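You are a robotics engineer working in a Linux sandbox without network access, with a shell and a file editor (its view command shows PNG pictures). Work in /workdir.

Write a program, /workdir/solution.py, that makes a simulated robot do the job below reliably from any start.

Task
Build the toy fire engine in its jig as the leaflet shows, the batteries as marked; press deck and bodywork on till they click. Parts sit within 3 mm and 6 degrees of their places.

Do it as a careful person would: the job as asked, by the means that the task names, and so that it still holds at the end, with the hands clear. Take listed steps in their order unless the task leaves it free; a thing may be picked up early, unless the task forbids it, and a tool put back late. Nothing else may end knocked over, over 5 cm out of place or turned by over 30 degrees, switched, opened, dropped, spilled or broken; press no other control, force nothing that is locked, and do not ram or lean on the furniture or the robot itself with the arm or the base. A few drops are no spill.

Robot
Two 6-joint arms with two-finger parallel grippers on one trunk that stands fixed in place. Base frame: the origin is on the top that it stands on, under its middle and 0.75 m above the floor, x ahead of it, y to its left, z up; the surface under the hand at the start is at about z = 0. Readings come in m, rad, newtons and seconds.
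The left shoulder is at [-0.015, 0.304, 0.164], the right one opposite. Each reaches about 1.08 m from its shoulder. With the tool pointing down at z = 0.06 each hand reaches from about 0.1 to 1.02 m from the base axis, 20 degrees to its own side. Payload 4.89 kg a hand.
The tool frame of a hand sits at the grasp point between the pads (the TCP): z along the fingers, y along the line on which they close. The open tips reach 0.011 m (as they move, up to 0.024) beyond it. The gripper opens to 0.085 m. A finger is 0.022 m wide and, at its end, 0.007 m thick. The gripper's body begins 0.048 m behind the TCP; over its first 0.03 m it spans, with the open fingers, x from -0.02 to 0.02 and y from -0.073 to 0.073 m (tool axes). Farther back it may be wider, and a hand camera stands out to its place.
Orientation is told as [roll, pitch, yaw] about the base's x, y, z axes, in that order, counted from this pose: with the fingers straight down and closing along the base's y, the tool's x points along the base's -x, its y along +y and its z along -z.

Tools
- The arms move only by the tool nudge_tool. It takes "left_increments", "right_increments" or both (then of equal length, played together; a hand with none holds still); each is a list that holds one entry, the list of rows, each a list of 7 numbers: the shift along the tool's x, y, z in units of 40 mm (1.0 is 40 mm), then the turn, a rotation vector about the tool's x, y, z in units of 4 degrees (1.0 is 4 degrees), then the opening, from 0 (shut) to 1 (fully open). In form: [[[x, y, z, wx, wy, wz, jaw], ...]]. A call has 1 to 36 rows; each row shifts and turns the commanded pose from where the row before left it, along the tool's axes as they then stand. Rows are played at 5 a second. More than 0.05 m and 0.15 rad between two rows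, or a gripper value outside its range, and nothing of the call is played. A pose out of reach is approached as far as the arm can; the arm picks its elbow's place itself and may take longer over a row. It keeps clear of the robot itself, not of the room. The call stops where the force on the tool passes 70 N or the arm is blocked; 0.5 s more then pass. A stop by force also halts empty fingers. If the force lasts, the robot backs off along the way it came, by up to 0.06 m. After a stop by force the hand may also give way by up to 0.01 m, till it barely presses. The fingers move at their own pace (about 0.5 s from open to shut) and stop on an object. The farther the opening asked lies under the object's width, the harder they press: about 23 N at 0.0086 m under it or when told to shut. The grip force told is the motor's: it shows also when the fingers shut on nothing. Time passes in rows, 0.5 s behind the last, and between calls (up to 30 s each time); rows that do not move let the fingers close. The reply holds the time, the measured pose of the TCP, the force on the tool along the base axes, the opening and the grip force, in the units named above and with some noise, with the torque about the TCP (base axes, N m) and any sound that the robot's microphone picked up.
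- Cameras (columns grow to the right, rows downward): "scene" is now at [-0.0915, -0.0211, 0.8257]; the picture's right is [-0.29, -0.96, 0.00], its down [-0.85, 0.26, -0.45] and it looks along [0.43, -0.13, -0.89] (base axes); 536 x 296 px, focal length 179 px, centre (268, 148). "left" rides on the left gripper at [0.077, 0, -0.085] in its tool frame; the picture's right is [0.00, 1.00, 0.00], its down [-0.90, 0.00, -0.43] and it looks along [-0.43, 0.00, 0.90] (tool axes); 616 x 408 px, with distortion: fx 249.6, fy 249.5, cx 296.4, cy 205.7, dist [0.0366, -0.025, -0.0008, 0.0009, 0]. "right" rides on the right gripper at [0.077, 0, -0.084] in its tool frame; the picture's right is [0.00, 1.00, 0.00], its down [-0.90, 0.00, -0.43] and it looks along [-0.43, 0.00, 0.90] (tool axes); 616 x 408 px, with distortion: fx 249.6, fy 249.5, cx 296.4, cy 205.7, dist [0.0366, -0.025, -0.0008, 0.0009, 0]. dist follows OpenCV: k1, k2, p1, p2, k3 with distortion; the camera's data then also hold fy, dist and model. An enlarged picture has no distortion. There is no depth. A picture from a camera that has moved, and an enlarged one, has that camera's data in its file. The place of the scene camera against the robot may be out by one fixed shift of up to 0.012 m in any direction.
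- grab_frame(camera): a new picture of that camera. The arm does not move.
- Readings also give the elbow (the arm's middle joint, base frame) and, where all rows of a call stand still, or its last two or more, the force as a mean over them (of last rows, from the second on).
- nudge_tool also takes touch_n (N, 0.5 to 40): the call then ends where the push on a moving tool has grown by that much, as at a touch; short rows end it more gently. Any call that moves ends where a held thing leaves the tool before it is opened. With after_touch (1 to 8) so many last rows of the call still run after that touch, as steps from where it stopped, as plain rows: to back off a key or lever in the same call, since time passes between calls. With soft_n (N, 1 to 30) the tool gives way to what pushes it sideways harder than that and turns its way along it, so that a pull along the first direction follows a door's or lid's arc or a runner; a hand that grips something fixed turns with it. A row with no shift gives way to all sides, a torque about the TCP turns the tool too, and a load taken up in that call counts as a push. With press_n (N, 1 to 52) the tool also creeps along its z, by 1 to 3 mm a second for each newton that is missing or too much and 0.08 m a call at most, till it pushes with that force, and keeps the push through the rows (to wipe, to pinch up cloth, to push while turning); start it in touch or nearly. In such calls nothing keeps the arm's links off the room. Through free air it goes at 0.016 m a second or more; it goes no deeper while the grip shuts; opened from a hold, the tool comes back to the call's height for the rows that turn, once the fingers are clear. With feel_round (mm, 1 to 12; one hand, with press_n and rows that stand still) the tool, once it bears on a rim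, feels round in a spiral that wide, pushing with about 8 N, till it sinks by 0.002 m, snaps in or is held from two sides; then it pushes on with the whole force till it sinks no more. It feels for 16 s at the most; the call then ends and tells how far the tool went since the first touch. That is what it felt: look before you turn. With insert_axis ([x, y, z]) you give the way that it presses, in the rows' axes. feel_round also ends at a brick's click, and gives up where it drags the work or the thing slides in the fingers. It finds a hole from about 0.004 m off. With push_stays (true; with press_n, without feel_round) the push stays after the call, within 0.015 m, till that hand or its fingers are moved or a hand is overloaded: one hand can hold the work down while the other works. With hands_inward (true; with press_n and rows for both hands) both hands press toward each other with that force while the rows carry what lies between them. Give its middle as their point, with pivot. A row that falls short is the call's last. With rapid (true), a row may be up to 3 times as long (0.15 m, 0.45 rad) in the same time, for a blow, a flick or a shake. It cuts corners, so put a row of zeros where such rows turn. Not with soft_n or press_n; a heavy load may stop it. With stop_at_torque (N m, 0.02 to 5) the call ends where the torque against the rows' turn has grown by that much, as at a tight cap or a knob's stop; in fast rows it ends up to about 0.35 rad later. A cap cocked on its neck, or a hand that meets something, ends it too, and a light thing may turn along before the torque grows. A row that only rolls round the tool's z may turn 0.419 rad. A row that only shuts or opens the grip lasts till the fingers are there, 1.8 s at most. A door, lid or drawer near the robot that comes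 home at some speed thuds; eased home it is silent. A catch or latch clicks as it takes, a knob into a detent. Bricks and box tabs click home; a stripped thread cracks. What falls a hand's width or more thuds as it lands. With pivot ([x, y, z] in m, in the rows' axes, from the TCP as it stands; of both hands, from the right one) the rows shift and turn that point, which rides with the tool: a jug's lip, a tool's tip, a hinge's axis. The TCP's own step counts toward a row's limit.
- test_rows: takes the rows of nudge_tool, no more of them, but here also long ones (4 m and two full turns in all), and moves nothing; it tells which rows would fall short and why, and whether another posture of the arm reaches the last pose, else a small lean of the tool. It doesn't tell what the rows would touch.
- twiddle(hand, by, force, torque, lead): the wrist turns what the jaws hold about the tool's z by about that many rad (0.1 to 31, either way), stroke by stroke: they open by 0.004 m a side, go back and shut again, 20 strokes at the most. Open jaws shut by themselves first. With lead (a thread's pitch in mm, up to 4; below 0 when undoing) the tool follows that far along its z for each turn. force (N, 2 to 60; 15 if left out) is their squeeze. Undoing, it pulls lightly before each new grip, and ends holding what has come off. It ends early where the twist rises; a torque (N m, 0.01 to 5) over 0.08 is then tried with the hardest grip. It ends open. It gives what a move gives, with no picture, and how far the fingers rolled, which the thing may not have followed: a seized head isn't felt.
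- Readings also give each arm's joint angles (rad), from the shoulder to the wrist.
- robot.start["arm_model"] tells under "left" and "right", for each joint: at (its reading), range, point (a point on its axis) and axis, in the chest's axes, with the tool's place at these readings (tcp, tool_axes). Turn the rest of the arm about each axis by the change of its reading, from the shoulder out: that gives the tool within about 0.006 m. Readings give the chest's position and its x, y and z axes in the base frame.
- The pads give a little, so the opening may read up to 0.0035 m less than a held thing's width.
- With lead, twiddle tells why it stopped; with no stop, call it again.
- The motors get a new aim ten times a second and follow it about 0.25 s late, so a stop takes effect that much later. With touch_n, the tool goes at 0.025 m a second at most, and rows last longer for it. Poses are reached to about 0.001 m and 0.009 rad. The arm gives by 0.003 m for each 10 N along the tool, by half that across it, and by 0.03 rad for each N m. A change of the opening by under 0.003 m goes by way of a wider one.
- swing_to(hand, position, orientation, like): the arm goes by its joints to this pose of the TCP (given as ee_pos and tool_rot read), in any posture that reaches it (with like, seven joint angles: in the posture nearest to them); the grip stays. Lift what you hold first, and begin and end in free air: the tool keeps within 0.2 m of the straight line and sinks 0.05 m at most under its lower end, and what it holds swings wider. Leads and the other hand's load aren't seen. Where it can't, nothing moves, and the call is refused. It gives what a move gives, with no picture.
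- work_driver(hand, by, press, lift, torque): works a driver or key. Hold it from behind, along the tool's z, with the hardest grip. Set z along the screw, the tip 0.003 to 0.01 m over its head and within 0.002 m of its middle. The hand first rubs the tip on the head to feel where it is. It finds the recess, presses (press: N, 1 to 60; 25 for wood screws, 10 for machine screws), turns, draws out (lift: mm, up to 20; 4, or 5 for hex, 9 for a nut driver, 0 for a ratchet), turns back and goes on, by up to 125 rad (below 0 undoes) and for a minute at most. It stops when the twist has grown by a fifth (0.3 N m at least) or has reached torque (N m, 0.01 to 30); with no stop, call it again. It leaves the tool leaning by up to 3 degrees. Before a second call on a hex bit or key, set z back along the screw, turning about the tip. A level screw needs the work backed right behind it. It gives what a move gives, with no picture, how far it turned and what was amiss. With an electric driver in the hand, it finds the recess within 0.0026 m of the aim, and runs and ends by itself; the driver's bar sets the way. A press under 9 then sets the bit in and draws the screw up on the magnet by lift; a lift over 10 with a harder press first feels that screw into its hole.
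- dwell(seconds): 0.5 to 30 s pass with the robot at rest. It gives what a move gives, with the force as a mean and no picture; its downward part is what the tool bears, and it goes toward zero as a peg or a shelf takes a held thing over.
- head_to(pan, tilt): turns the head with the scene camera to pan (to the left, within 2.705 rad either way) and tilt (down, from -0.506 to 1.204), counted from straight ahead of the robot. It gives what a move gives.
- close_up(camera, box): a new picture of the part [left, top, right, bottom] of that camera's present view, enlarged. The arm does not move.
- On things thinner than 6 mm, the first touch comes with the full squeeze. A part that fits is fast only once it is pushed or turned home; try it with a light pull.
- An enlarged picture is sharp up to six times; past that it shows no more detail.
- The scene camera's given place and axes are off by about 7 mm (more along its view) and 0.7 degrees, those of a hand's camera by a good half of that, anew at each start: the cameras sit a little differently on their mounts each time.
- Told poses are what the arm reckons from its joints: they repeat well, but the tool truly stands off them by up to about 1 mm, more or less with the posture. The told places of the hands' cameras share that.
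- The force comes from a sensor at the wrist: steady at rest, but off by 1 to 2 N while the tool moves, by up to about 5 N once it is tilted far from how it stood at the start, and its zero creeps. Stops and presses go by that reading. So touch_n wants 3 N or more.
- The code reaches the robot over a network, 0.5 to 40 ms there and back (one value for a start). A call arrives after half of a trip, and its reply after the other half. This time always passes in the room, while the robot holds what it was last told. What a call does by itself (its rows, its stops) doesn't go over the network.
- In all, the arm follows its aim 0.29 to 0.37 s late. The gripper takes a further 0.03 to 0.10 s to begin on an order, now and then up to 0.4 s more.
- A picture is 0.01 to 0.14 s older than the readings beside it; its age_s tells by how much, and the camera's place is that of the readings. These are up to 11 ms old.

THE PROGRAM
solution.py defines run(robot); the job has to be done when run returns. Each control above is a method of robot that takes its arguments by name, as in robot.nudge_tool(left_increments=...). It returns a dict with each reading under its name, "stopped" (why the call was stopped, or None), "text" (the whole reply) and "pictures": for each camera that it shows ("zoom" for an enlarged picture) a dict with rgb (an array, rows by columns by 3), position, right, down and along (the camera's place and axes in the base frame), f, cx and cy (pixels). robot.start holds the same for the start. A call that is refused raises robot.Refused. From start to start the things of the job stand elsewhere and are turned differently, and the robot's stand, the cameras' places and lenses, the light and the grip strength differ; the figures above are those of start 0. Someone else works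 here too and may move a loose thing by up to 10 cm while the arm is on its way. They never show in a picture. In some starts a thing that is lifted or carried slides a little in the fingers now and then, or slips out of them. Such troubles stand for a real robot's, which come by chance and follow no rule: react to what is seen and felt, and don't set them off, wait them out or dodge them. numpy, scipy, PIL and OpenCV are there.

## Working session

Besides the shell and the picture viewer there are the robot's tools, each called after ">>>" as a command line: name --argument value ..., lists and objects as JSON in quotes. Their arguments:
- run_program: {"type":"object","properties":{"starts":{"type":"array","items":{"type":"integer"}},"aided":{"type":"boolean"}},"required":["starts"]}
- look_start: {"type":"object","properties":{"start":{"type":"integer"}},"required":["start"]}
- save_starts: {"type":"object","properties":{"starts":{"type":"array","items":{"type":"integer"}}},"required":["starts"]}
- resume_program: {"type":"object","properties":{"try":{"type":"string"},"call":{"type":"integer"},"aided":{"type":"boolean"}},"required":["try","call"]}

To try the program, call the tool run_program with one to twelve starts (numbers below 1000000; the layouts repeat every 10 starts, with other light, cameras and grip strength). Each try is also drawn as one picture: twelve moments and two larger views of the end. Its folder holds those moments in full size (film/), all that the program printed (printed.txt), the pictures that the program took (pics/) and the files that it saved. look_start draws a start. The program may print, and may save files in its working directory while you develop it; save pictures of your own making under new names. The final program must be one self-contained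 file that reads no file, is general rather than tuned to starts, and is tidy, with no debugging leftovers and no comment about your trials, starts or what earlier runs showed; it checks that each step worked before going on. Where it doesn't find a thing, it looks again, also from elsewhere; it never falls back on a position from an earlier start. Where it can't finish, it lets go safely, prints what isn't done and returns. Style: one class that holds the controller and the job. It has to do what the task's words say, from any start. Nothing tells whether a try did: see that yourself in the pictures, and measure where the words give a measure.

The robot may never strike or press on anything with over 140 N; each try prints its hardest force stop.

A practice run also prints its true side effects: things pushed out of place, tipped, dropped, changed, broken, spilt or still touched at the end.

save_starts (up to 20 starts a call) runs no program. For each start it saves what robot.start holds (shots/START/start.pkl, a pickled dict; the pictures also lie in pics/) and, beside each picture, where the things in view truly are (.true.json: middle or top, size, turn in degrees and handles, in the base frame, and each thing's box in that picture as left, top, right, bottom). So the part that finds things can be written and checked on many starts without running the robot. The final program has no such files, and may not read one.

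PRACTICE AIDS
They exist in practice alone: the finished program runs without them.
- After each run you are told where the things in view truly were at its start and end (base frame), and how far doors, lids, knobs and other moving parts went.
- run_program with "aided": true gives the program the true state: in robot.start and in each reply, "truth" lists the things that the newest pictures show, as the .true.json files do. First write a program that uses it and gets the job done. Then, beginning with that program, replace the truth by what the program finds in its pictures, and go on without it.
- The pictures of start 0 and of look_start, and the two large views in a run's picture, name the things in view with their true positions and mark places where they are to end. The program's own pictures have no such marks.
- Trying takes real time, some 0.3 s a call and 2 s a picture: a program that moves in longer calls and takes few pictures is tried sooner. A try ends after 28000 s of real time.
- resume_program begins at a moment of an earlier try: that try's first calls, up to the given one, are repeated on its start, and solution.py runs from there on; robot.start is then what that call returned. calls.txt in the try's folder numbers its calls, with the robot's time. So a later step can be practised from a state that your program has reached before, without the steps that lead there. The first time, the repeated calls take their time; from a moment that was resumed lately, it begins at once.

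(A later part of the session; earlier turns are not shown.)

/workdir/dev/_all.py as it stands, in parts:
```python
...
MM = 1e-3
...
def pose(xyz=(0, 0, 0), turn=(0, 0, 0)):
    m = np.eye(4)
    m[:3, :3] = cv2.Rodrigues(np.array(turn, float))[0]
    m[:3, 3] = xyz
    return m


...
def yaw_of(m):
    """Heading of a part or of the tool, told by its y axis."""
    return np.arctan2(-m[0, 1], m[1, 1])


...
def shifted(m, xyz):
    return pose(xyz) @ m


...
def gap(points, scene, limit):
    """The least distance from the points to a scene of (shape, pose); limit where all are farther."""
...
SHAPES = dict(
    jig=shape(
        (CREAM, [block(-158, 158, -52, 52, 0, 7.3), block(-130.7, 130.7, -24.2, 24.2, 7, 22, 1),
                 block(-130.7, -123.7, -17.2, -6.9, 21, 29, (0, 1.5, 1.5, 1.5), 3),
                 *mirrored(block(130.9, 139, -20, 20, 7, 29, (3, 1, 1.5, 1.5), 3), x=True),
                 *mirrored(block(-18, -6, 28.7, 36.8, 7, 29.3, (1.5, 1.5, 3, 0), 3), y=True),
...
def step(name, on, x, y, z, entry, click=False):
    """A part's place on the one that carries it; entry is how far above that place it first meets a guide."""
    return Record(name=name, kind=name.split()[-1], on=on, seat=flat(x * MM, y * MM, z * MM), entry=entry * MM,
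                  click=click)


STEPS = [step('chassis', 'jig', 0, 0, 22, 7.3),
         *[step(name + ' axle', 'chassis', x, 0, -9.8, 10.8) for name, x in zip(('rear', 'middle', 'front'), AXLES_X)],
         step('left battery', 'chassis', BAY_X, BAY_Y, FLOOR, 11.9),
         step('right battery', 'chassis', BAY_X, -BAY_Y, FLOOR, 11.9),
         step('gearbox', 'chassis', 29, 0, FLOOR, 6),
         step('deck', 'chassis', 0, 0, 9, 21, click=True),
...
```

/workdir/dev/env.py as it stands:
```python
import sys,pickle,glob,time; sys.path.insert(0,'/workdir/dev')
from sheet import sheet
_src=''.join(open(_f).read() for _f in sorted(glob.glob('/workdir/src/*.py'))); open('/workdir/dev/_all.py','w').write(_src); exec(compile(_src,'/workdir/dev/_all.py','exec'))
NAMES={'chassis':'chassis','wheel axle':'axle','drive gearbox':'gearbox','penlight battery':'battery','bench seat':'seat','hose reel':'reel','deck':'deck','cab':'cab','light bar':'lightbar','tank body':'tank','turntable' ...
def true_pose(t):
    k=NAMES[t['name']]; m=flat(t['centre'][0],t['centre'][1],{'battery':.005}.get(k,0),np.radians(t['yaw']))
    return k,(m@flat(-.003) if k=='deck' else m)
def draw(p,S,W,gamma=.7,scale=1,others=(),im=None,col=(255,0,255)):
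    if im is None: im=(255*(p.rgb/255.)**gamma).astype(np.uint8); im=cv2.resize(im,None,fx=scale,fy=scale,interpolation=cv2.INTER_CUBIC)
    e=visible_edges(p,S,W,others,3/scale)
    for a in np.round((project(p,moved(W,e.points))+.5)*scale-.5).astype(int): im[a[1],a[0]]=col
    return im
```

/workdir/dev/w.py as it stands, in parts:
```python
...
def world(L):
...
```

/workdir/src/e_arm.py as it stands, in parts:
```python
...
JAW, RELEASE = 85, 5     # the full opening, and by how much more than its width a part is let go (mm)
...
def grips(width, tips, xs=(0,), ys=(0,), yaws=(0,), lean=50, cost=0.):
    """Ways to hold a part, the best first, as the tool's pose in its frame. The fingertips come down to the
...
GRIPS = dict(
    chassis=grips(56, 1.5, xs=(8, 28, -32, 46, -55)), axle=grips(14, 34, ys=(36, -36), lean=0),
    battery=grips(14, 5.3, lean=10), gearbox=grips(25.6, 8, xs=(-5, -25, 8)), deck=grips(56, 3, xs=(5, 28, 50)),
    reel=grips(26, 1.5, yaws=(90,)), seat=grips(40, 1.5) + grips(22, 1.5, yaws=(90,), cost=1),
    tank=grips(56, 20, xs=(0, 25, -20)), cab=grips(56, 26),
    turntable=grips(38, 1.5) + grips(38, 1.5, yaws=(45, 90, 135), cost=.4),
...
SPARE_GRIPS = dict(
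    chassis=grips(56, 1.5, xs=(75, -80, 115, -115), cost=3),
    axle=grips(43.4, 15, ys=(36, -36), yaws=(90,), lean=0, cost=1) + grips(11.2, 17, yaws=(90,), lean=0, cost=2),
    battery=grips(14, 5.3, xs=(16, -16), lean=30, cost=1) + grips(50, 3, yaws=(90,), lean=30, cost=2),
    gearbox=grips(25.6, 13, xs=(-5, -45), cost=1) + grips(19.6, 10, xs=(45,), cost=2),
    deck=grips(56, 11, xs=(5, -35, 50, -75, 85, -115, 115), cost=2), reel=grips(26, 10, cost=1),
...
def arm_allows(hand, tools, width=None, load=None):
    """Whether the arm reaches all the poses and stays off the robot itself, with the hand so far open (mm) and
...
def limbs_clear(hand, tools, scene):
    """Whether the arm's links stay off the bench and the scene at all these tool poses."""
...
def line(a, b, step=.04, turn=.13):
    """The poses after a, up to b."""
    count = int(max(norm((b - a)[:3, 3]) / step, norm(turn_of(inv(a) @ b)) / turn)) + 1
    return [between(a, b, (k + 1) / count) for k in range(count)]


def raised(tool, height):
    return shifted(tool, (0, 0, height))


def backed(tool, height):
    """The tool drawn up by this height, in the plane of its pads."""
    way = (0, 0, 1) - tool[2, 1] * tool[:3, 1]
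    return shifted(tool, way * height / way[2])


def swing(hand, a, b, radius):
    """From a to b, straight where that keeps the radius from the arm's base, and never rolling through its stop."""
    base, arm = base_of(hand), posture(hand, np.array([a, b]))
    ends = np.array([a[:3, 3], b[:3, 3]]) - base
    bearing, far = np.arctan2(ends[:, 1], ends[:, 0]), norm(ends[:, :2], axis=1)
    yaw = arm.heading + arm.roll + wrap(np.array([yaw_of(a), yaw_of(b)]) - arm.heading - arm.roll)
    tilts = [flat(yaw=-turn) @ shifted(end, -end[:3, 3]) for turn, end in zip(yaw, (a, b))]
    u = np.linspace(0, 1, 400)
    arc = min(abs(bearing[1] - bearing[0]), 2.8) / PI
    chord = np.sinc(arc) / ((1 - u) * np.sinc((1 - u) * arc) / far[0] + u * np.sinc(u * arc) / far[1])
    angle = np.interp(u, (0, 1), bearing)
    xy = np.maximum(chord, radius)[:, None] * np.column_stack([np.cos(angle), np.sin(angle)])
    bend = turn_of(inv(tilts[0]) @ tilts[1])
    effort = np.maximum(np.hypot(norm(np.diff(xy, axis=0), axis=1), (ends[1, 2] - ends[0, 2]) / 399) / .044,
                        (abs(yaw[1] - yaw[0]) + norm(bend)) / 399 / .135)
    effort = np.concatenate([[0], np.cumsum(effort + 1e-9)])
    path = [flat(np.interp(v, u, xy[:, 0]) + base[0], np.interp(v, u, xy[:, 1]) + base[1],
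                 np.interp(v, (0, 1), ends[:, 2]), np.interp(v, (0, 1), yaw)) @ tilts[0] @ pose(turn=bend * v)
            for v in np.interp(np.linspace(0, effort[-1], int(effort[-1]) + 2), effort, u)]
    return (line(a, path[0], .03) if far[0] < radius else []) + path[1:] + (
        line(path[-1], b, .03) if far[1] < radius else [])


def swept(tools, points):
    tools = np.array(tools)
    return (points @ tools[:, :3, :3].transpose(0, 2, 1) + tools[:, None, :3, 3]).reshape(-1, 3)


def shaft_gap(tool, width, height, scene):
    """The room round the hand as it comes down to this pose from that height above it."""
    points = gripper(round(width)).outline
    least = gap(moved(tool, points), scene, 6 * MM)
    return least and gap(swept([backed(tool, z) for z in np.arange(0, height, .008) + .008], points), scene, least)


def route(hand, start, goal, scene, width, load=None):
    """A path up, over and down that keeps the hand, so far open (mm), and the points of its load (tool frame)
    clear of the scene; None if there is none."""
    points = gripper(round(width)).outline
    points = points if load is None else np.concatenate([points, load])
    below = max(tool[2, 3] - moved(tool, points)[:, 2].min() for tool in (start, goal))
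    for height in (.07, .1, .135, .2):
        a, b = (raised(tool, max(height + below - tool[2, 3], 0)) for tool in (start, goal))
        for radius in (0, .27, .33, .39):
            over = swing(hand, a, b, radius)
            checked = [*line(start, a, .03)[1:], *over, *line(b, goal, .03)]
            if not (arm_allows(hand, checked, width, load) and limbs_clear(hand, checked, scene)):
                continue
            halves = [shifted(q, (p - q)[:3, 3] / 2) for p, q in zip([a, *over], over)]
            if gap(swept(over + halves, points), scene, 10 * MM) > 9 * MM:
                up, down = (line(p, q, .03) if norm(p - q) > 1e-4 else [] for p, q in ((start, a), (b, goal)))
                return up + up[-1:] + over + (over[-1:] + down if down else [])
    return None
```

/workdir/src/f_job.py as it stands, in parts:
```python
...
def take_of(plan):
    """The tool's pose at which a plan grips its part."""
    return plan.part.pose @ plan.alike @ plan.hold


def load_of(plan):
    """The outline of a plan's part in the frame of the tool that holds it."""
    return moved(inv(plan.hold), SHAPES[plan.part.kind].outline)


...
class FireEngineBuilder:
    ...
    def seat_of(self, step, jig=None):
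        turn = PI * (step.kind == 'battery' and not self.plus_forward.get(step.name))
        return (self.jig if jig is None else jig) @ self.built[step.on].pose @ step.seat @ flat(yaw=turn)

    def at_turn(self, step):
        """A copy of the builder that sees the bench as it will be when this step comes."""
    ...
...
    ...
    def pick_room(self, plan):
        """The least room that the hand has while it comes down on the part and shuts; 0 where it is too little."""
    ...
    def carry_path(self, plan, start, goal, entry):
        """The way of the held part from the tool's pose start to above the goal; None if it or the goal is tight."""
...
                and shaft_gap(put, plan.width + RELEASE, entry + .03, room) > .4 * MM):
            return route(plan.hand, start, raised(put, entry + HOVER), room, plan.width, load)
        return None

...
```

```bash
    def seat_of(self, step, jig=None):
        turn = PI * (step.kind == 'battery' and not self.plus_forward.get(step.name))
        return (self.jig if jig is None else jig) @ self.built[step.on].pose @ step.seat @ flat(yaw=turn)

    def at_turn(self, step):
        """A copy of the builder that sees the bench as it will be when this step comes."""
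        later, index = copy(self), STEPS.index(step)
        later.built, later.step = dict(self.built), step
        for earlier in STEPS[:index]:
            later.built.setdefault(earlier.name, Record(kind=earlier.kind, pose=later.seat_of(earlier, flat())))
        later.loose = [part for part in self.loose if any(part.kind == rest.kind for rest in STEPS[index:])]
        return later

    # ------------------------------------------------------------ looking

    def frame(self, hand):
        """A whole picture of the hand's camera, sorted by hues."""
        picture = self.call('grab_frame', camera=hand)['pictures'][hand]
        robot = [link for arm in SIDE for link in arm_scene(arm, self.tool(arm), self.width(arm))] + [(MAST, flat())]
        view = as_view(picture, self.mount.get(hand, flat()), robot)
        view.shares = hue_shares(view)
        return view

    def close_up(self, hand, points, border=25 * MM):
        """An enlarged picture of these points and what is round them."""
        whole = self.lens[hand]
        size, mount = np.array(whole['rgb'].shape[1::-1]), self.mount.get(hand, flat())
        lens = Record(camera=self.tool(hand) @ CAMERA @ mount, f=whole['f'], centre=(whole['cx'], whole['cy']))
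        pixels = np.clip(project(lens, points), 0, size)
        margin = border * lens.f / norm(points.mean(0) - lens.camera[:3, 3])
        half = size / 2 * np.clip(((np.ptp(pixels, axis=0) + 2 * margin) / size).max(), 1 / 6, .98)
        middle = np.clip((pixels.min(0) + pixels.max(0)) / 2, half, size - half)
        picture = self.call('close_up', camera=hand, box=[*map(float, (*middle - half, *middle + half))])
        return as_view(picture['pictures']['zoom'], mount, [(gripper(round(self.width(hand))), self.tool(hand))])

    def overlook(self, x, y, height=.47):
        """A picture from above a spot, by the hand at work if it can get there; [] if neither can."""
        for hand, slant in itertools.product(self.hands_for((x, y)), (0, .3, -.3, -.6)):
            toward = np.arctan2(y - base_of(hand)[1], x - base_of(hand)[0])
            goal = viewpoint((x, y, 0), height, 0, slant, toward)
            if arm_allows(hand, [goal], JAW) and (self.jig is None or self.calibrate(hand)) and self.travel(hand, goal):
                return [self.frame(hand)]
        return []

    def look_round(self, points, count):
        """Enlarged pictures of these points from up to so many sides."""
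        middle, views, sides = (points.min(0) + points.max(0)) / 2, [], []
        distance = max(.2, .9 * np.ptp(points, axis=0).max())
        for hand in self.hands_for(middle):
            goals = [(toward, far, viewpoint(middle, distance + far, yaw_of(self.aim[hand]) + turn, .4, toward))
                     for far in (0, .08, .2) for turn in (0, 1.5, -1.5, PI) for toward in np.arange(8) * PI / 4]
            while goals and len(views) < count:
                goals.sort(key=lambda entry: -norm(entry[2] - self.aim[hand]) - 20 * entry[1])
                toward, _, goal = goals.pop()
                if (all(abs(wrap(toward - side)) > 1.5 for side in sides) and arm_allows(hand, [goal], JAW + 20)
                        and self.calibrate(hand) and self.travel(hand, goal)):
                    views.append(self.close_up(hand, points))
                    sides.append(toward)
            if len(views) > 1:
                break
        return views

    def identify(self, views, kind, count):
        """The poses of up to count things of a kind that lie as they were laid out, besides the known ones."""
        body, known, zone = SHAPES[kind], self.things(), self.zone()
        hints = [(score * share_in_sight(view, body, place), place, view) for view in views
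                 for score, place in candidates(view, kind, known, zone)]
        tried, found, chosen = [], [], []
        for score, place, view in sorted(hints, key=lambda hint: -hint[0]):
            if len(tried) < 2 + 3 * count and sum(norm(place[:2, 3] - xy) < .025 for xy in tried) < 2:
                tried.append(place[:2, 3])
                place, quality = recognise(view, kind, place, known)
                found.append((score + 2 * quality, quality, place))
        for _, quality, place in sorted(found, key=lambda entry: -entry[0]):
            if quality > .3 and all(norm(place[:2, 3] - taken[:2, 3]) > .022 for taken in chosen):
                chosen.append(place)
        return chosen[:count]

    def search_for(self, kind, views):
        """Finds one more part of a kind, however it lies; tells whether it did."""
        body, known = SHAPES[kind], self.things()
        zone = self.zone() & (relief([(self.fixed, flat())]) < .1)
        guesses = [place for score, place in locate(views, kind, known, zone) if score > .1]
        guesses = [settle(views, kind, place, known, (3, 2, 1)) for place in guesses]
        guesses += [(place, 1.) for place in self.identify(views, kind, 1)]
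        guesses = [place for place, _ in sorted(guesses, key=lambda guess: -guess[1])]
        for _ in range(2):
            if not guesses:
                break
            here = [norm(middle_of(body, place) - middle_of(body, guesses[0])) < .04 for place in guesses]
            self.loose.append(loose_part(kind, guesses[0]))
            close = self.look_round(moved(guesses[0], body.corners), 3)
            self.loose.pop()
            place, quality = best_fit(close, kind, itertools.compress(guesses, here), known)
            if quality > .3:
                self.loose.append(loose_part(kind, tidied(kind, place), sure=True))
                return True
            guesses = [place for place, tried in zip(guesses, here) if not tried]
        return False

    def find_jig(self):
        for y in (-.3, .2, -.7, -.05, .5, -.5):
            for place in self.identify(self.overlook(.33, y), 'jig', 2):
                self.jig = place
                if self.calibrate(min(SIDE, key=lambda hand: norm(base_of(hand) - place[:3, 3]))):
                    return True
                self.jig = None
        return False

    def calibrate(self, hand):
        """Finds the camera's error on its mount from the jig, seen from several sides; the first hand also fixes
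        the jig's place and tells its front from its back."""
        if hand in self.mount:
            return True
        body, middle, first = joined(self.assembly(flat())), self.jig[:3, 3], not self.mount
        toward, seen, lead = np.arctan2(*(middle - base_of(hand))[1::-1]), [], 0
        for shift, yaw, lean in ((.1, 0, 0), (-.1, 0, 0), (0, 0, .45), (0, 1.45, 0), (0, -1.45, 0)):
            goals = [viewpoint(middle + (0, shift, 0), distance, yaw, slant + lean, toward)
                     for distance, slant in ((.28, 0), (.3, -.25), (.3, .3), (.36, .55), (.45, .75), (.55, .85))]
            if not any(arm_allows(hand, [goal], JAW) and self.travel(hand, goal, still=3) for goal in goals):
                continue
            view = self.close_up(hand, moved(self.jig, body.corners))
            fits = [fit([view], body, search(view, body, self.jig @ flat(yaw=turn), (.018, .018, 0, 0, 0, .04)),
                        (.01, .01, .01, .02, .02, .03), pixels=(2, 1, .5)) for turn in (0, PI)[:1 + first]]
            place, quality = fits[0]
            if quality > (.42 if first else .33) and abs(place[2, 3]) < 9 * MM:
                seen.append((view.told, inv(view.told) @ place))
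                lead += quality - fits[-1][1]
                self.jig = flat(*place[:2, 3], 0, yaw_of(place)) if first else self.jig
            elif first and not seen and lean:
                return False
        if len(seen) < 2:
            return False
        self.mount[hand], jig = solve_mount(seen, self.jig, .1 if first else .001)
        self.jig = jig @ flat(yaw=PI * (lead < 0)) if first else self.jig
        return True

    def sweep(self, x, shift):
        """Pictures of the whole bench from above."""
        ys = self.jig[1, 3] + shift + np.linspace(-.48, .48, 5)
        return [view for y in (ys if self.active == 'right' else ys[::-1]) for view in self.overlook(x, y)]

    def survey(self):
        """Finds all parts that are still to be put on, and what else stands on the bench."""
        self.loose, views = [], []
        for x, shift in ((.38, 0), (.25, .08)):
            views += self.sweep(x, shift)
            for kind in filter(self.missing, list(LOOKS)[1:]):
                self.loose += [loose_part(kind, place) for place in self.identify(views, kind, self.missing(kind))]
            self.fixed, self.vacant = fixtures(views, self.things(), self.zone())
            if not any(map(self.missing, LOOKS)):
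                return
        for kind in LOOKS:
            all(self.search_for(kind, views) for _ in range(self.missing(kind)))
        self.fixed, self.vacant = fixtures(views, self.things(), self.zone())

    def find_again(self, part):
        """Looks for a part round where it was last, and then all over the bench."""
        self.forget(part)
        x, y, _ = middle_of(SHAPES[part.kind], part.pose)
        views = [view for dx, dy in ((0, -.1), (-.09, 0), (0, .1)) for view in self.overlook(x + dx, y + dy, .38)]
        if not (views and self.search_for(part.kind, views)):
            self.search_for(part.kind, views + self.sweep(.33, 0))

    # ------------------------------------------------------------ planning

    def takes(self, part, choice):
        """Those of these grips with which an arm reaches the part as it lies."""
        top, found = moved(part.pose, SHAPES[part.kind].corners)[:, 2].max(), []
        for hand, (alike, cost), grip in itertools.product(SIDE, ALIKE.get(part.kind, [(flat(), 0)]), choice):
            take = part.pose @ alike @ grip.hold
            if take[2, 2] > -.55 or abs(take[2, 1]) > .55 or any(
                    hand == used and norm(take - tool) < .1 for used, tool in part.barred):
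                continue
            lowest = moved(take, gripper(round(grip.width)).corners)[:, 2].min()
            rise = max(.07, top + .025) - lowest
            if lowest > .7 * MM and arm_allows(hand, [take, backed(take, rise)]):
                cost += grip.cost + 1.5 * (hand != self.active) + 1.5 * (hand not in self.mount)
                found += [Record(part=part, hand=hand, alike=alike, hold=grip.hold, width=grip.width, rise=rise,
                                 opening=grip.width + spare, cost=cost + extra, room=None)
                          for spare, extra in ((16, 0), (7, .6))]
        return found

    def plan(self, takes, goal, entry):
        """The best of these grips for taking the part to the goal, or None."""
        ranked, best, dead_ends = [], None, []
        for plan in takes:
            put = goal @ plan.hold
            tools = np.array([take_of(plan), put, raised(put, entry + .03)])
            if plan.room != 0 and arm_allows(plan.hand, tools):
                arm = posture(plan.hand, tools)
                ranked.append((plan.cost + .15 * abs(arm.roll[0] - arm.roll[1]) + .1 * np.abs(arm.roll[:2]).sum()
                               + 10 * max(arm.span.max() - .72, 0) + 20 * max(.19 - arm.span.min(), 0), plan))
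        for cost, plan in sorted(ranked, key=lambda entry: entry[0]):
            if best and cost >= best.cost:
                break
            if (plan.hand, id(plan.hold), id(plan.alike)) in dead_ends:
                continue
            plan.room = self.pick_room(plan) if plan.room is None else plan.room
            cost += (6 * MM - plan.room) / (3 * MM)
            if plan.room and not (best and cost >= best.cost):
                if self.carry_path(plan, take_of(plan), goal, entry):
                    best = Record(**dict(vars(plan), cost=cost, goal=goal, entry=entry))
                else:
                    dead_ends.append((plan.hand, id(plan.hold), id(plan.alike)))
        return best

    def pick_room(self, plan):
        """The least room that the hand has while it comes down on the part and shuts; 0 where it is too little."""
        take, room = take_of(plan), self.room(plan.hand, plan.part)
        tools = [take, backed(take, plan.rise)]
        if (not arm_allows(plan.hand, tools, plan.opening) or not limbs_clear(plan.hand, tools, room)
                or shaft_gap(take, plan.opening, .03, [(SHAPES[plan.part.kind], plan.part.pose)]) < 2 * MM):
            return 0
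        least = min(shaft_gap(take, plan.opening, plan.rise, room), shaft_gap(take, plan.width, .03, room))
        return least if least > 1.2 * MM else 0

    def carry_path(self, plan, start, goal, entry):
        """The way of the held part from the tool's pose start to above the goal; None if it or the goal is tight."""
        put, room, load = goal @ plan.hold, self.room(plan.hand, plan.part), load_of(plan)
        if (arm_allows(plan.hand, [put], plan.width + RELEASE, load) and limbs_clear(plan.hand, [put], room)
                and shaft_gap(put, plan.width + RELEASE, entry + .03, room) > .4 * MM):
            return route(plan.hand, start, raised(put, entry + HOVER), room, plan.width, load)
        return None

    def direct_plan(self, part):
        """The best way of the part to its place in the present step, or None."""
        choice = [grip for grip in GRIPS[part.kind] if grip.lean <= 30]
        return self.plan(self.takes(part, choice), self.seat_of(self.step), self.step.entry)

    def free_spots(self, part):
        """Poses on bare mat with room all round for the part, those that suit the arm nearest to the jig first."""
        free = self.vacant & self.zone() & (np.abs(BENCH[..., 0] - .28) < .22) & ~footprint(self.bench(part))
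        room = cv2.distanceTransform(free.astype(np.uint8), cv2.DIST_L2, 3) * CELL
        base, grid = min(map(base_of, SIDE), key=lambda base: norm(base - self.jig[:3, 3])), BENCH[::8, ::8]
        grid, spots = grid[free[::8, ::8]], []
        for yaw in np.arange(12) * PI / 6:
            outline = moved(flat(yaw=yaw), SHAPES[part.kind].outline[::3])[:, :2]
            least = sampled(room, (grid[:, None] + outline - BENCH_CORNER)[..., ::-1] / CELL).min(1)
            spots += [(4 * max(abs(norm(xy - base[:2]) - .38) - .07, 0) + norm(xy - part.pose[:2, 3])
                       + .05 * abs(wrap(yaw - yaw_of(part.pose))) + 20 * max(.03 - margin, 0), flat(*xy, 0, yaw))
                      for xy, margin in zip(grid, least) if margin > .012]
        return [spot for _, spot in sorted(spots, key=lambda entry: entry[0])]

    def relay_plan(self, part, step):
        """A way to set the part down on a spot from which it can go straight to its place in that step, or None."""
        takes = self.takes(part, GRIPS[part.kind] + SPARE_GRIPS[part.kind])
        for plan in takes:
            plan.room = self.pick_room(plan)
        takes, later, tried = [plan for plan in takes if plan.room], self.at_turn(step), []
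        later.forget(part)
        for spot in self.free_spots(part) if takes else ():
            if len(tried) < 25 and all(norm(spot[:2, 3] - old[:2, 3]) > .07 or norm(spot - old) > 1.2 for old in tried):
                tried.append(spot)
                plan = later.direct_plan(loose_part(part.kind, spot)) and self.plan(takes, spot, 0)
                if plan:
                    return plan
        return None
EOF
cat > src/g_do.py <<'EOF'

    # ------------------------------------------------------------ handling

    def look_at(self, hand, part):
        """Measures a loose part and its near neighbours closely; tells whether it is where it was thought to be."""
        view = self.close_up(hand, moved(part.pose, SHAPES[part.kind].corners))
        place, quality = recognise(view, part.kind, part.pose, self.things(part), all_ways=not part.sure)
        if quality < .3:
            return False
        part.pose, part.sure = place, True
        for near in self.loose:
            if near is not part and share_in_sight(view, SHAPES[near.kind], near.pose) > .6:
                place, quality = recognise(view, near.kind, near.pose, self.things(near), 4 * MM, False)
                near.pose = place if quality > .45 else near.pose
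        return True

    def holds(self, plan):
        return abs(self.width(plan.hand) - plan.width) < 4.5 and self.now[plan.hand + '_grasp_force'] > 5

    def let_go(self, plan, height):
        self.set_jaw(plan.hand, plan.width + RELEASE)
        self.move(plan.hand, backed(self.aim[plan.hand], height), still=1)

    def pick(self, plan):
        """Takes hold of the plan's part; False where that failed or has to be planned anew."""
        hand, part, expected = plan.hand, plan.part, take_of(plan)
        if not (self.calibrate(hand) and self.travel(hand, backed(expected, plan.rise), plan.opening)):
            part.barred.append((hand, expected))
            return False
        if not self.look_at(hand, part):
            self.find_again(part)
            return False
        take = take_of(plan)
        if norm(turn_of(inv(expected) @ take)) > .3 or not self.pick_room(plan):
            return False
        top = moved(part.pose, SHAPES[part.kind].corners)[:, 2].max()
        tips = moved(take, gripper(round(plan.opening)).corners)[:, 2].min()
        near = backed(take, plan.rise - .01)
        above = line(self.aim[hand], near) + line(near, backed(take, top + .01 - tips))
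        if self.reaches(hand, above + [take]):
            if not (self.play(hand, above) or self.move(hand, take, touch_n=4, still=1)):
                self.set_jaw(hand, plan.width - 10)
                if self.holds(plan):
                    off = inv(take) @ self.tool(hand)
                    plan.hold = plan.hold @ pose(off[:3, 3] * (1, 0, 1), turn_of(off) * (0, 1, 0))
                    return True
                self.set_jaw(hand, plan.opening)
            self.move(hand, near)
        part.barred.append((hand, take))
        if len(part.barred) % 2 == 0:
            self.find_again(part)
        return False

    def lost(self, plan):
        """Tells whether the part has left the fingers, and then finds it again."""
        if self.holds(plan):
            return False
        plan.part.pose = self.tool(plan.hand) @ inv(plan.hold)
        self.move(plan.hand, raised(self.aim[plan.hand], .04))
        self.find_again(plan.part)
        return True

    def carry(self, plan):
        """Takes the held part to above its goal; tells whether it is still in the hand there."""
        path = self.carry_path(plan, self.aim[plan.hand], plan.goal, plan.entry)
        if not (path and self.reaches(plan.hand, path)):
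            plan.part.barred.append((plan.hand, take_of(plan)))
            self.let_go(plan, plan.rise)
            return False
        stopped = self.play(plan.hand, path, still=2)
        if self.lost(plan):
            return False
        if stopped:
            self.put_back(plan)
        return not stopped

    def set_down(self, plan, place):
        """Lowers the held part, which is above this pose, till it stands, and lets it go."""
        self.move(plan.hand, raised(place @ plan.hold, -6 * MM), touch_n=4, step=.002)
        if not self.lost(plan):
            self.let_go(plan, plan.rise)
            plan.part.pose = place

    def put_back(self, plan):
        """Returns the held part to where it was taken, to be gripped otherwise."""
        hand, place = plan.hand, plan.part.pose @ plan.alike
        plan.part.barred.append((hand, take_of(plan)))
        goal = raised(place @ plan.hold, HOVER)
        high = raised(self.aim[hand], .04)
        self.play(hand, route(hand, self.aim[hand], goal, self.room(hand, plan.part), plan.width, load_of(plan))
                  or line(self.aim[hand], high) + swing(hand, high, raised(goal, .1), .3) + line(raised(goal, .1), goal))
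        if not self.lost(plan):
            self.set_down(plan, place)

    def engine_in(self, view, others):
        """The jig's pose as this view shows it."""
        jig, quality = fit([view], joined(self.assembly(flat())), self.jig, (1.5 * MM, 1.5 * MM, .3 * MM, 0, 0, .005),
                           others)
        return jig if quality > .25 else self.jig

    def line_up(self, plan):
        """Measures the held part and the engine in one picture, and allows for it where the part has slid in the
        fingers; gives the tool's pose at which the part sits, or None where the picture does not bear that out."""
        body, tool, others = SHAPES[plan.part.kind], self.tool(plan.hand), self.assembly()
        held = tool @ inv(plan.hold)
        pads = inv(held) @ flat(*moved(tool, (0, 0, (fingertip(plan.width) - PAD) * MM)), yaw_of(tool))
        view = self.close_up(plan.hand, np.concatenate([moved(place, body.corners) for place in (held, plan.goal)]))
        _, quality = fit([view], body, held, (1.5 * MM, .3 * MM, 0, 0, .01, 0), others, pads)
        sway = 0 if plan.part.kind == 'axle' else min(.02 / (body.high - body.low).max(), .25)
        slid, better = fit([view], body, search(view, body, held, (4 * MM, 0, 9 * MM, 0, sway, 0), others, pads),
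                           (1.5 * MM, .4 * MM, 4 * MM, .01, sway, .01), others, pads)
        if better > max(quality + .03, .3) and misplaced(body, held, slid) > 2 * MM:
            held, plan.hold = slid, inv(slid) @ tool
        elif quality < .25:
            return None
        return self.seat_of(self.step, self.engine_in(view, [(body, held)])) @ plan.hold

    def set_in(self, plan, put):
        """Lowers the held part into its place, with this pose of the tool; tells whether it went all the way."""
        hand, step, before = plan.hand, self.step, self.clicks
        for shift in ((0, 0), (1.3, 0), (-1.3, 0), (0, 1.3), (0, -1.3)):
            aim = shifted(put, self.jig[:3, :2] @ shift * MM)
            if not self.move(hand, raised(aim, step.entry + 3 * MM), still=1, touch_n=6):
                self.note('entry', put)
            for force in (5, 10):
                self.move(hand, raised(aim, -force * .7 * MM), touch_n=force, step=.002)
                self.note('down', put)
                short = self.tool(hand)[2, 3] - put[2, 3]
                if self.clicks > before or (short < 2 * MM and not step.click):
                    return True
            if short < 2.5 * MM or not self.holds(plan):
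                return True
            self.move(hand, raised(aim, step.entry + 5 * MM), touch_n=12)
        return False

    def note(self, what, put):
        pass

    def press(self, hand):
        """Presses the step's part home with the shut fingertips; tells whether it clicked."""
        seat, before = self.seat_of(self.step), self.clicks
        top = SHAPES[self.step.kind].solids[0].corners[:, 2].max() / MM
        spots = [(grip.cost + norm(seat @ grip.hold - self.aim[hand]), seat @ grip.hold)
                 for grip in grips(0, top, yaws=(0, 90), lean=30)]
        for _, spot in sorted(spots, key=lambda entry: entry[0]):
            if arm_allows(hand, [spot], 0) and self.travel(hand, raised(spot, .04), 0):
                self.move(hand, raised(spot, 10 * MM))
                for force in (10, 25):
                    if self.clicks == before:
                        self.move(hand, raised(spot, -.02), touch_n=force, step=.002)
                        self.note('press', spot)
                self.move(hand, raised(spot, .04), still=1)
                break
        return self.clicks > before

    def check(self):
        """Measures from two sides how the step's part sits; gives its pose in the jig, or None where it is amiss."""
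        body, seat = SHAPES[self.step.kind], self.seat_of(self.step)
        self.loose.append(loose_part(self.step.kind, seat))
        views = self.look_round(moved(seat, body.corners), 2)
        self.loose.pop()
        for view in views:
            view.camera = self.jig @ inv(self.engine_in(view, [(body, seat)])) @ view.camera
        spin = 0 if self.step.kind == 'axle' else .05
        place, quality = fit(views, body, seat, (3 * MM, 3 * MM, 3 * MM, .05, spin, .05), self.assembly(),
                             pose(middle_of(body, flat())))
        if quality < .27 or misplaced(body, seat, place) > 3.5 * MM:
            return None
        error = inv(seat) @ place
        return inv(self.jig) @ seat @ flat(*.7 * error[:2, 3], 0, .7 * yaw_of(error))

    def read_marks(self):
        """Reads which end of each battery bay bears the plus; tells whether that was clear."""
        chassis = self.jig @ self.built['chassis'].pose
        bays = moved(chassis, block(BAY_X - 28, BAY_X + 28, -26, 26, 0, 16) * MM)
        for hand, slant, turn in itertools.product(self.hands_for(bays[0]), (0, .25, -.25, .5), (0, 1.5, -1.5)):
            toward = np.arctan2(*(bays.mean(0) - base_of(hand))[1::-1])
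            goal = viewpoint(bays.mean(0), .2, yaw_of(self.aim[hand]) + turn, slant, toward)
            if not (arm_allows(hand, [goal], JAW + 20) and self.calibrate(hand) and self.travel(hand, goal)):
                continue
            view = self.close_up(hand, bays, 15 * MM)
            place, _ = fit([view], SHAPES['chassis'], chassis, (2 * MM, 2 * MM, MM, 0, 0, .01), self.assembly()[:1])

            def upright_bar(x, y):
                """How bright it is where a plus has its second bar."""
                pixels = project(view, moved(place, np.array([[(x, y - 3, FLOOR), (x, y + 3, FLOOR)]]) * MM))
                return sampled(view.tone, pixels)[..., 0].mean()

            lead = {name: upright_bar(BAY_X + MARK_X, y) - upright_bar(BAY_X - MARK_X, y)
                    for name, y in (('left battery', BAY_Y), ('right battery', -BAY_Y))}
            self.lead = lead
            if min(map(abs, lead.values())) > .2:
                self.plus_forward = {name: value > 0 for name, value in lead.items()}
                return True
        return False

    # ------------------------------------------------------------ the job

    def relay(self, part, step):
        """Moves a part to a spot from which it can be put on; tells whether there was a way to try."""
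        plan = self.relay_plan(part, step)
        if plan and self.pick(plan) and self.carry(plan):
            part.barred = []
            self.set_down(plan, plan.goal)
        return plan is not None

    def prepare(self):
        """Lays out anew, while the jig is empty, the parts that could not go straight to their places."""
        for step in {step.kind: step for step in STEPS[::-1]}.values():
            for _ in range(4):
                later = self.at_turn(step)
                awkward = [part for part in self.loose if part.kind == step.kind and not later.direct_plan(part)]
                if not any(self.relay(part, step) for part in awkward):
                    break

    def fit_in(self, plan):
        """Takes a part to its place and leaves it there; tells whether it got so far."""
        if not (self.pick(plan) and self.carry(plan)):
            return False
        put = self.line_up(plan)
        if self.lost(plan):
            return False
        if (put is None or not self.carry_path(plan, self.aim[plan.hand], plan.goal, plan.entry)
                or not self.set_in(plan, put)):
            self.put_back(plan)
            return False
        self.let_go(plan, plan.entry + .035)
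        return True

    def finish(self, part, clicks):
        """Makes sure that a part left at its place sits there and, where it should, has clicked since that count."""
        step = self.step
        part.pose = self.seat_of(step)
        self.forget(part)
        place = self.check()
        if place is not None and step.click and self.clicks == clicks:
            self.loose.append(part)
            self.press(self.active)
            self.forget(part)
            place = self.check()
        if place is None and step.click and self.clicks > clicks:
            place = self.seat_of(step, flat())
        if place is None:
            self.find_again(part)
            return False
        self.built[step.name] = Record(kind=step.kind, pose=place)
        return True

    def put_on(self, step):
        self.step = step
        if step.kind == 'battery' and not self.plus_forward and not self.read_marks():
            return False
        for _ in range(10):
            parts, clicks = [part for part in self.loose if part.kind == step.kind], self.clicks
            fallen_in = [part for part in parts for alike, _ in ALIKE.get(step.kind, [(flat(), 0)])
                         if misplaced(SHAPES[step.kind], part.pose @ alike, self.seat_of(step)) < 4 * MM]
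            if fallen_in and self.finish(fallen_in[0], clicks):
                return True
            parts = [part for part in self.loose if part.kind == step.kind]
            plan = min(filter(None, map(self.direct_plan, parts)), key=lambda plan: plan.cost, default=None)
            if plan:
                if self.fit_in(plan) and self.finish(plan.part, clicks):
                    return True
            elif not any(self.relay(part, step) for part in parts):
                self.survey()
        return False

    def withdraw(self):
        """Takes the hand at work up and away from the engine."""
        if self.active:
            self.travel(self.active, aside(self.active, .35))

    def build(self):
        if self.find_jig():
            self.survey()
            self.prepare()
            all(self.put_on(step) for step in STEPS)
        self.withdraw()
        left = [step.name for step in STEPS if step.name not in self.built]
        print('Not put on: ' + ', '.join(left) if left else 'The fire engine is built.')


def run(robot):
    FireEngineBuilder(robot).build()
EOF
cat > /tmp/ed4.py <<'EOF'
def sub(f,a,b):
    s=open(f).read(); assert s.count(a)==1,(f,a,s.count(a)); open(f,'w').write(s.replace(a,b))
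sub('src/d_find.py','def fixtures(views, known, zone):','''def best_fit(views, kind, guesses, others):
    """The best fit to the pictures, and its quality, among these poses and the same ones turned round."""
    body, ways = SHAPES[kind], LOOKS[kind][2]
    starts = [pose(middle) @ flat(yaw=2 * PI * way / ways) @ pose(-middle) @ place for place in guesses
              for middle in [middle_of(body, place)] for way in range(ways)]
    rough = sorted((settle(views, kind, start, others, (3, 1.5)) for start in starts), key=lambda found: -found[1])
    return max((settle(views, kind, place, others, (1, .5, .25)) for place, _ in rough[:4]), key=lambda found: found[1])


def fixtures(views, known, zone):''')
f='dev/harness.py'
sub(f,"log('  identify',kind,[(round(q,2),ptxt(p)) for q,p in f])","log('  identify',kind,[ptxt(p) for p in f])")
sub(f,"""    def check(s,hand):
        r=super().check(hand); truth('seated',s.step.kind,s.seat_of(s.step) if r is None else r)""","""    def read_marks(s):
        r=super().read_marks(); log('  marks',r,s.lead); return r
    def put_back(s,plan): say('put back',plan.part.kind,CUR.n); super().put_back(plan)
    def press(s,hand): r=super().press(hand); say('pressed',s.step.name,r,CUR.n); return r
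    def check(s):
        r=super().check(); truth('seated',s.step.kind,s.seat_of(s.step) if r is None else s.jig@r)""")
sub(f,"""    def search_for(s,kind,views,hints=()):
        n=CUR.n; pickle.dump((kind,views,hints,s.things(),s.zone()),open(f'search_{n:03d}.pkl','wb')); t0=time.time()
        CUR.depth+=1; ok=super().search_for(kind,views,hints); CUR.depth-=1
        p=s.loose[-1].pose if ok else None; T=[t for t in CUR.truth or [] if TN.get(t['name'])==kind]""","""    def search_for(s,kind,views):
        n=CUR.n; known=s.things(); T=[t for t in CUR.truth or [] if TN.get(t['name'])==kind]; CUR.close=[]
        CUR.depth+=1; ok=super().search_for(kind,views); CUR.depth-=1
        p=s.loose[-1].pose if ok else None; T=[t for t in CUR.truth or [] if TN.get(t['name'])==kind] or T
        pickle.dump(dict(kind=kind,views=[v.no for v in views],close=[v.no for v in CUR.close],known=[(NAME[id(b)],m) for b,m in known],fixed=s.fixed,truth=T,found=p),open(f'search_{n:03d}.pkl','wb'))""")
sub(f,"def look_round(s,*a): CUR.close=super().look_round(*a); return CUR.close","def look_round(s,*a): v=super().look_round(*a); CUR.close=CUR.close+v if CUR.depth else v; return v")
sub(f,"""    def survey(s,*a): say('survey',CUR.n) if s.loose or len(s.built)>1 else 0; super().survey(*a)""","""    def survey(s): say('survey',CUR.n) if s.loose or len(s.built)>1 else 0; super().survey()""")
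sub('dev/w.py',"b=FireEngineBuilder(Record(start={})); b.jig=flat(*jig[:2,3],0,yaw_of(jig)); b.bare=bare","b=FireEngineBuilder(Record(start={h+k:[0,0,0] for h in SIDE for k in('_ee_pos','_tool_rot')})); b.jig=flat(*jig[:2,3],0,yaw_of(jig))")
sub('dev/w.py',"b.bare=cv2.morphologyEx((b.bare|","b.vacant=cv2.morphologyEx((bare|")
EOF
python /tmp/ed4.py; export OMP_NUM_THREADS=1 OPENBLAS_NUM_THREADS=1; (python dev/s4.py 0 1 2 3 4 > /tmp/o1.txt 2>&1 &  python dev/s4.py 5 6 7 8 9 > /tmp/o2.txt 2>&1; wait); cat /tmp/o1.txt /tmp/o2.txt
```

```text
0 4s True [dec>R3.1/20d] cha:R0.9 axl:R0.2 axl:R0.3 axl:R0.2 bat:R0.4 bat:R0.4 gea:L3.3 dec:R2.3 ree:R0.1 ree:R0.1 sea:R0.6 tan:R0.6 cab:R0.6 tur:R0.4 lig:R0.3 lad:R0.4
1 15s True [ree>R2.3/10d] [lig>L4.4/10d] cha:L0.2 axl:L0.1 axl:L0.4 axl:R2.0 bat:R0.4 bat:R0.4 gea:R1.0 dec:R0.9 ree:R0.1 ree:R0.2 sea:R0.6 tan:R0.6 cab:R0.8 tur:R0.5 lig:R1.7/10d lad:R0.4
2 3s True cha:R0.8/10d axl:R0.2 axl:R0.4 axl:R1.0/15d bat:R0.6 bat:R1.7/10d gea:R0.7 dec:R0.7 ree:R0.3 ree:R0.9/10d sea:R1.7 tan:R0.2 cab:R0.1 tur:R1.0/g5 lig:R0.3 lad:R0.1
3 28s False [sea>none] [ree>L6.0/30d/g2] cha:L3.6/20d axl:L0.2 axl:L0.2 axl:L1.3/15d bat:L0.3 bat:L0.5 gea:L0.2 dec:L2.0/20d ree:L0.1 ree:L1.2/10d [sea>none] sea:NONE[0.08 0.03] tan:L0.2 cab:R3.5 tur:R0.8 lig:R0.5 lad:R0.2
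4 4s True cha:R0.8 axl:R0.3 axl:R0.4 axl:R0.3 bat:R0.4 bat:R0.4 gea:R0.8 dec:R0.6 ree:R0.1 ree:L3.3 sea:R2.2 tan:R1.5/10d cab:R0.5 tur:R0.4 lig:R0.2 lad:R0.4
5 4s True cha:R5.2/10d axl:R0.9 axl:L1.7 axl:L0.4 bat:L0.3 bat:L0.5 gea:L4.0/20d/g4 dec:L0.6 ree:L0.1 ree:L0.3 sea:L0.5 tan:L0.2 cab:L2.0/20d tur:L1.2/10d lig:L0.5 lad:L0.2
6 11s True [lad>R9.8/40d/g5] cha:R1.0 axl:R0.2 axl:R0.3 axl:R0.3 bat:R0.5 bat:R0.4 gea:R3.3/10d/g1 dec:R0.9 ree:R0.1 ree:R3.4/20d/g2 sea:R0.5 tan:R0.7 cab:R2.2/20d tur:R0.4 lig:R0.2 lad:R1.5/10d
7 7s False [sea>R3.8/20d/g2] [dec>R0.9/10d] cha:R2.5/20d axl:R0.3 axl:R0.3 axl:R0.2 bat:R1.6/10d [bat>none] bat:NONE[ 0.45 -0.45] gea:R1.4/10d dec:R1.7/10d ree:R0.2 ree:R1.8/10d sea:R0.3 tan:R1.3/10d cab:R0.5 tur:R0.8 lig:R0.3 lad:R0.9
8 6s True [lad>L3.2] cha:L0.7 axl:L0.3 axl:L0.3 axl:R1.8 bat:R0.5 bat:R0.3 gea:R1.6 dec:R1.5/10d ree:R0.1 ree:R0.1 sea:L4.3/10d tan:R2.0 cab:R0.2 tur:R0.3 lig:R2.1/10d/g3 lad:R0.6
9 5s True [cha>L3.3] cha:R2.3 axl:R0.4 axl:R0.4 axl:R0.6 bat:R0.6 bat:R1.6/10d gea:R0.3 dec:R0.1 ree:R0.4 ree:R1.9/20d sea:R1.5/10d tan:R0.1 cab:R0.7 tur:R0.5 lig:R0.3 lad:R0.6
```

```bash
cd /workdir && cat > dev/s6.py <<'EOF'
exec(open('/workdir/dev/w.py').read())
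import collections
def why_pick(b,pl):
    take,room=take_of(pl),b.room(pl.hand,pl.part); tools=[take,backed(take,pl.rise)]
    if not arm_allows(pl.hand,tools,pl.opening): return 'self'
    if not limbs_clear(pl.hand,tools,room): return 'limbs'
    if shaft_gap(take,pl.opening,.03,[(SHAPES[pl.part.kind],pl.part.pose)])<2*MM: return 'own'
    return 'ok' if b.pick_room(pl) else 'tight'
def why_put(b,pl,goal,entry):
    put,room,load=goal@pl.hold,b.room(pl.hand,pl.part),load_of(pl)
    if not arm_allows(pl.hand,[put,raised(put,entry+.03)]): return 'reach'
    if not arm_allows(pl.hand,[put],pl.width+RELEASE,load): return 'self'
    if not limbs_clear(pl.hand,[put],room): return 'limbs'
    if not shaft_gap(put,pl.width+RELEASE,entry+.03,room)>.4*MM: return 'tight'
    return 'ok' if b.carry_path(pl,take_of(pl),goal,entry) else 'route'
def explain(b,part,step):
    C=collections.Counter()
    for pl in b.takes(part,GRIPS[part.kind]+SPARE_GRIPS[part.kind]):
        if pl.opening-pl.width>10: continue
        C[pl.hand,round(np.degrees(np.arccos(min(1,-take_of(pl)[2,2])))),why_pick(b,pl),why_put(b,pl,b.seat_of(step),step.entry)]+=1
    for k in sorted(C): print(k,C[k])
if __name__=='__main__' and len(sys.argv)>2:
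    b=world(int(sys.argv[1])); st=[s for s in STEPS if s.name==sys.argv[2]][0]; b=b.at_turn(st); print('jig',b.jig[:2,3])
    for p in b.loose:
        if p.kind==st.kind: print(np.round(p.pose[:2,3],3),np.degrees(yaw_of(p.pose))); explain(b,p,st)
EOF
export OMP_NUM_THREADS=1 OPENBLAS_NUM_THREADS=1; python dev/s6.py 3 seat; python dev/s6.py 7 'right battery'
```

```text
jig [0.2765673  0.01560586]
[0.085 0.026] -8.0
('left', 0, 'self', 'route') 8
('left', 10, 'self', 'route') 16
('left', 20, 'self', 'route') 16
('left', 30, 'ok', 'route') 2
('left', 30, 'self', 'route') 10
('left', 40, 'ok', 'route') 1
('left', 40, 'self', 'route') 6
('left', 40, 'self', 'self') 4
('left', 40, 'tight', 'route') 1
('left', 50, 'self', 'route') 6
('left', 50, 'self', 'self') 4
('left', 50, 'tight', 'route') 2
('right', 0, 'self', 'route') 8
('right', 10, 'self', 'route') 16
('right', 20, 'self', 'route') 15
('right', 30, 'ok', 'route') 2
('right', 30, 'self', 'route') 12
('right', 40, 'ok', 'route') 1
('right', 40, 'self', 'route') 8
('right', 40, 'self', 'self') 4
('right', 40, 'tight', 'route') 1
('right', 50, 'self', 'reach') 2
('right', 50, 'self', 'route') 6
('right', 50, 'tight', 'reach') 2
jig [ 0.27577215 -0.47666399]
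[ 0.43 -0.41] 24.000000000000004
('left', 10, 'ok', 'limbs') 1
('left', 20, 'ok', 'limbs') 1
('left', 30, 'ok', 'limbs') 1
('right', 0, 'ok', 'reach') 8
('right', 10, 'ok', 'reach') 12
('right', 10, 'ok', 'self') 1
('right', 10, 'ok', 'tight') 1
('right', 10, 'tight', 'reach') 2
('right', 20, 'limbs', 'reach') 2
('right', 20, 'ok', 'reach') 5
('right', 20, 'ok', 'self') 2
('right', 20, 'ok', 'tight') 2
('right', 20, 'tight', 'reach') 1
('right', 30, 'limbs', 'reach') 2
('right', 30, 'limbs', 'tight') 2
('right', 30, 'ok', 'reach') 2
('right', 30, 'ok', 'tight') 2
[ 0.449 -0.452] 24.000000000000004
('left', 20, 'ok', 'limbs') 1
('left', 30, 'ok', 'limbs') 1
('right', 0, 'ok', 'reach') 6
('right', 0, 'tight', 'reach') 2
('right', 10, 'ok', 'reach') 11
('right', 10, 'ok', 'self') 1
('right', 10, 'ok', 'tight') 1
('right', 10, 'tight', 'reach') 3
('right', 20, 'limbs', 'reach') 4
('right', 20, 'ok', 'reach') 4
('right', 20, 'ok', 'self') 2
('right', 20, 'ok', 'tight') 2
('right', 30, 'limbs', 'reach') 2
('right', 30, 'limbs', 'tight') 4
('right', 30, 'ok', 'reach') 2
('right', 30, 'ok', 'self') 2
```

```bash
cd /workdir && cat > /tmp/ed5.py <<'EOF'
def sub(f,a,b):
    s=open(f).read(); assert s.count(a)==1,(f,a,s.count(a)); open(f,'w').write(s.replace(a,b))
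f='src/e_arm.py'
sub(f,"""    battery=grips(14, 5.3, lean=10), gearbox=grips(25.6, 8, xs=(-5, -25, 8)), deck=grips(56, 3, xs=(5, 28, 50)),
    reel=""","""    battery=grips(14, 5.3, xs=(0, 3, -3, 6, -6), lean=30), gearbox=grips(25.6, 8, xs=(-5, -25, 8)),
    deck=grips(56, 3, xs=(5, 28, 50)),
    reel=""")
s=open(f).read(); a=s.index("    for height in (.07, .1, .135, .2):")
s=s[:a]+'''    for height in (.07, .1, .135, .2):
        a, b = (raised(tool, max(height + below - tool[2, 3], 0)) for tool in (start, goal))
        for radius, front in ((0, 0), (.27, 0), (.33, 0), (0, .23), (.39, 0), (.33, .23)):
            c, d = (shifted(tool, (max(front - tool[0, 3], 0) * (front and abs(tool[1, 3]) < .3), 0, 0))
                    for tool in (a, b))
            up, over, down = leg(start, a), leg(a, c) + swing(hand, c, d, radius) + leg(d, b), leg(b, goal)
            checked = up[1:] + over + down
            if not (arm_allows(hand, checked, width, load) and limbs_clear(hand, checked, scene)):
                continue
            halves = [shifted(q, (p - q)[:3, 3] / 2) for p, q in zip([a, *over], over)]
            if gap(swept(over + halves, points), scene, 10 * MM) > 9 * MM:
                return up + up[-1:] + over + (over[-1:] + down if down else [])
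    return None
'''
open(f,'w').write(s)
sub(f,'''def raised(tool, height):''','''def leg(a, b):
    return line(a, b, .03) if norm(a - b) > 1e-4 else []


def raised(tool, height):''')
sub(f,'''    return (line(a, path[0], .03) if far[0] < radius else []) + path[1:] + (
        line(path[-1], b, .03) if far[1] < radius else [])''','''    return leg(a, path[0]) + path[1:] + leg(path[-1], b)''')
EOF
python /tmp/ed5.py; export OMP_NUM_THREADS=1 OPENBLAS_NUM_THREADS=1; python dev/s6.py 3 seat | grep "'ok', '"; python dev/s6.py 7 'right battery' | grep -v reach
```

```text
('left', 30, 'ok', 'route') 2
('left', 40, 'ok', 'route') 1
('right', 30, 'ok', 'route') 2
('right', 40, 'ok', 'route') 1
jig [ 0.27577215 -0.47666399]
[ 0.43 -0.41] 24.000000000000004
('left', 10, 'ok', 'limbs') 1
('left', 20, 'ok', 'limbs') 1
('left', 30, 'ok', 'limbs') 1
('right', 10, 'ok', 'self') 1
('right', 10, 'ok', 'tight') 1
('right', 20, 'ok', 'self') 12
('right', 20, 'ok', 'tight') 2
('right', 30, 'limbs', 'tight') 2
('right', 30, 'ok', 'tight') 2
[ 0.449 -0.452] 24.000000000000004
('left', 20, 'ok', 'limbs') 1
('left', 30, 'ok', 'limbs') 1
('right', 10, 'ok', 'self') 1
('right', 10, 'ok', 'tight') 1
('right', 20, 'ok', 'self') 12
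('right', 20, 'ok', 'tight') 2
('right', 30, 'limbs', 'tight') 4
('right', 30, 'ok', 'self') 6
```

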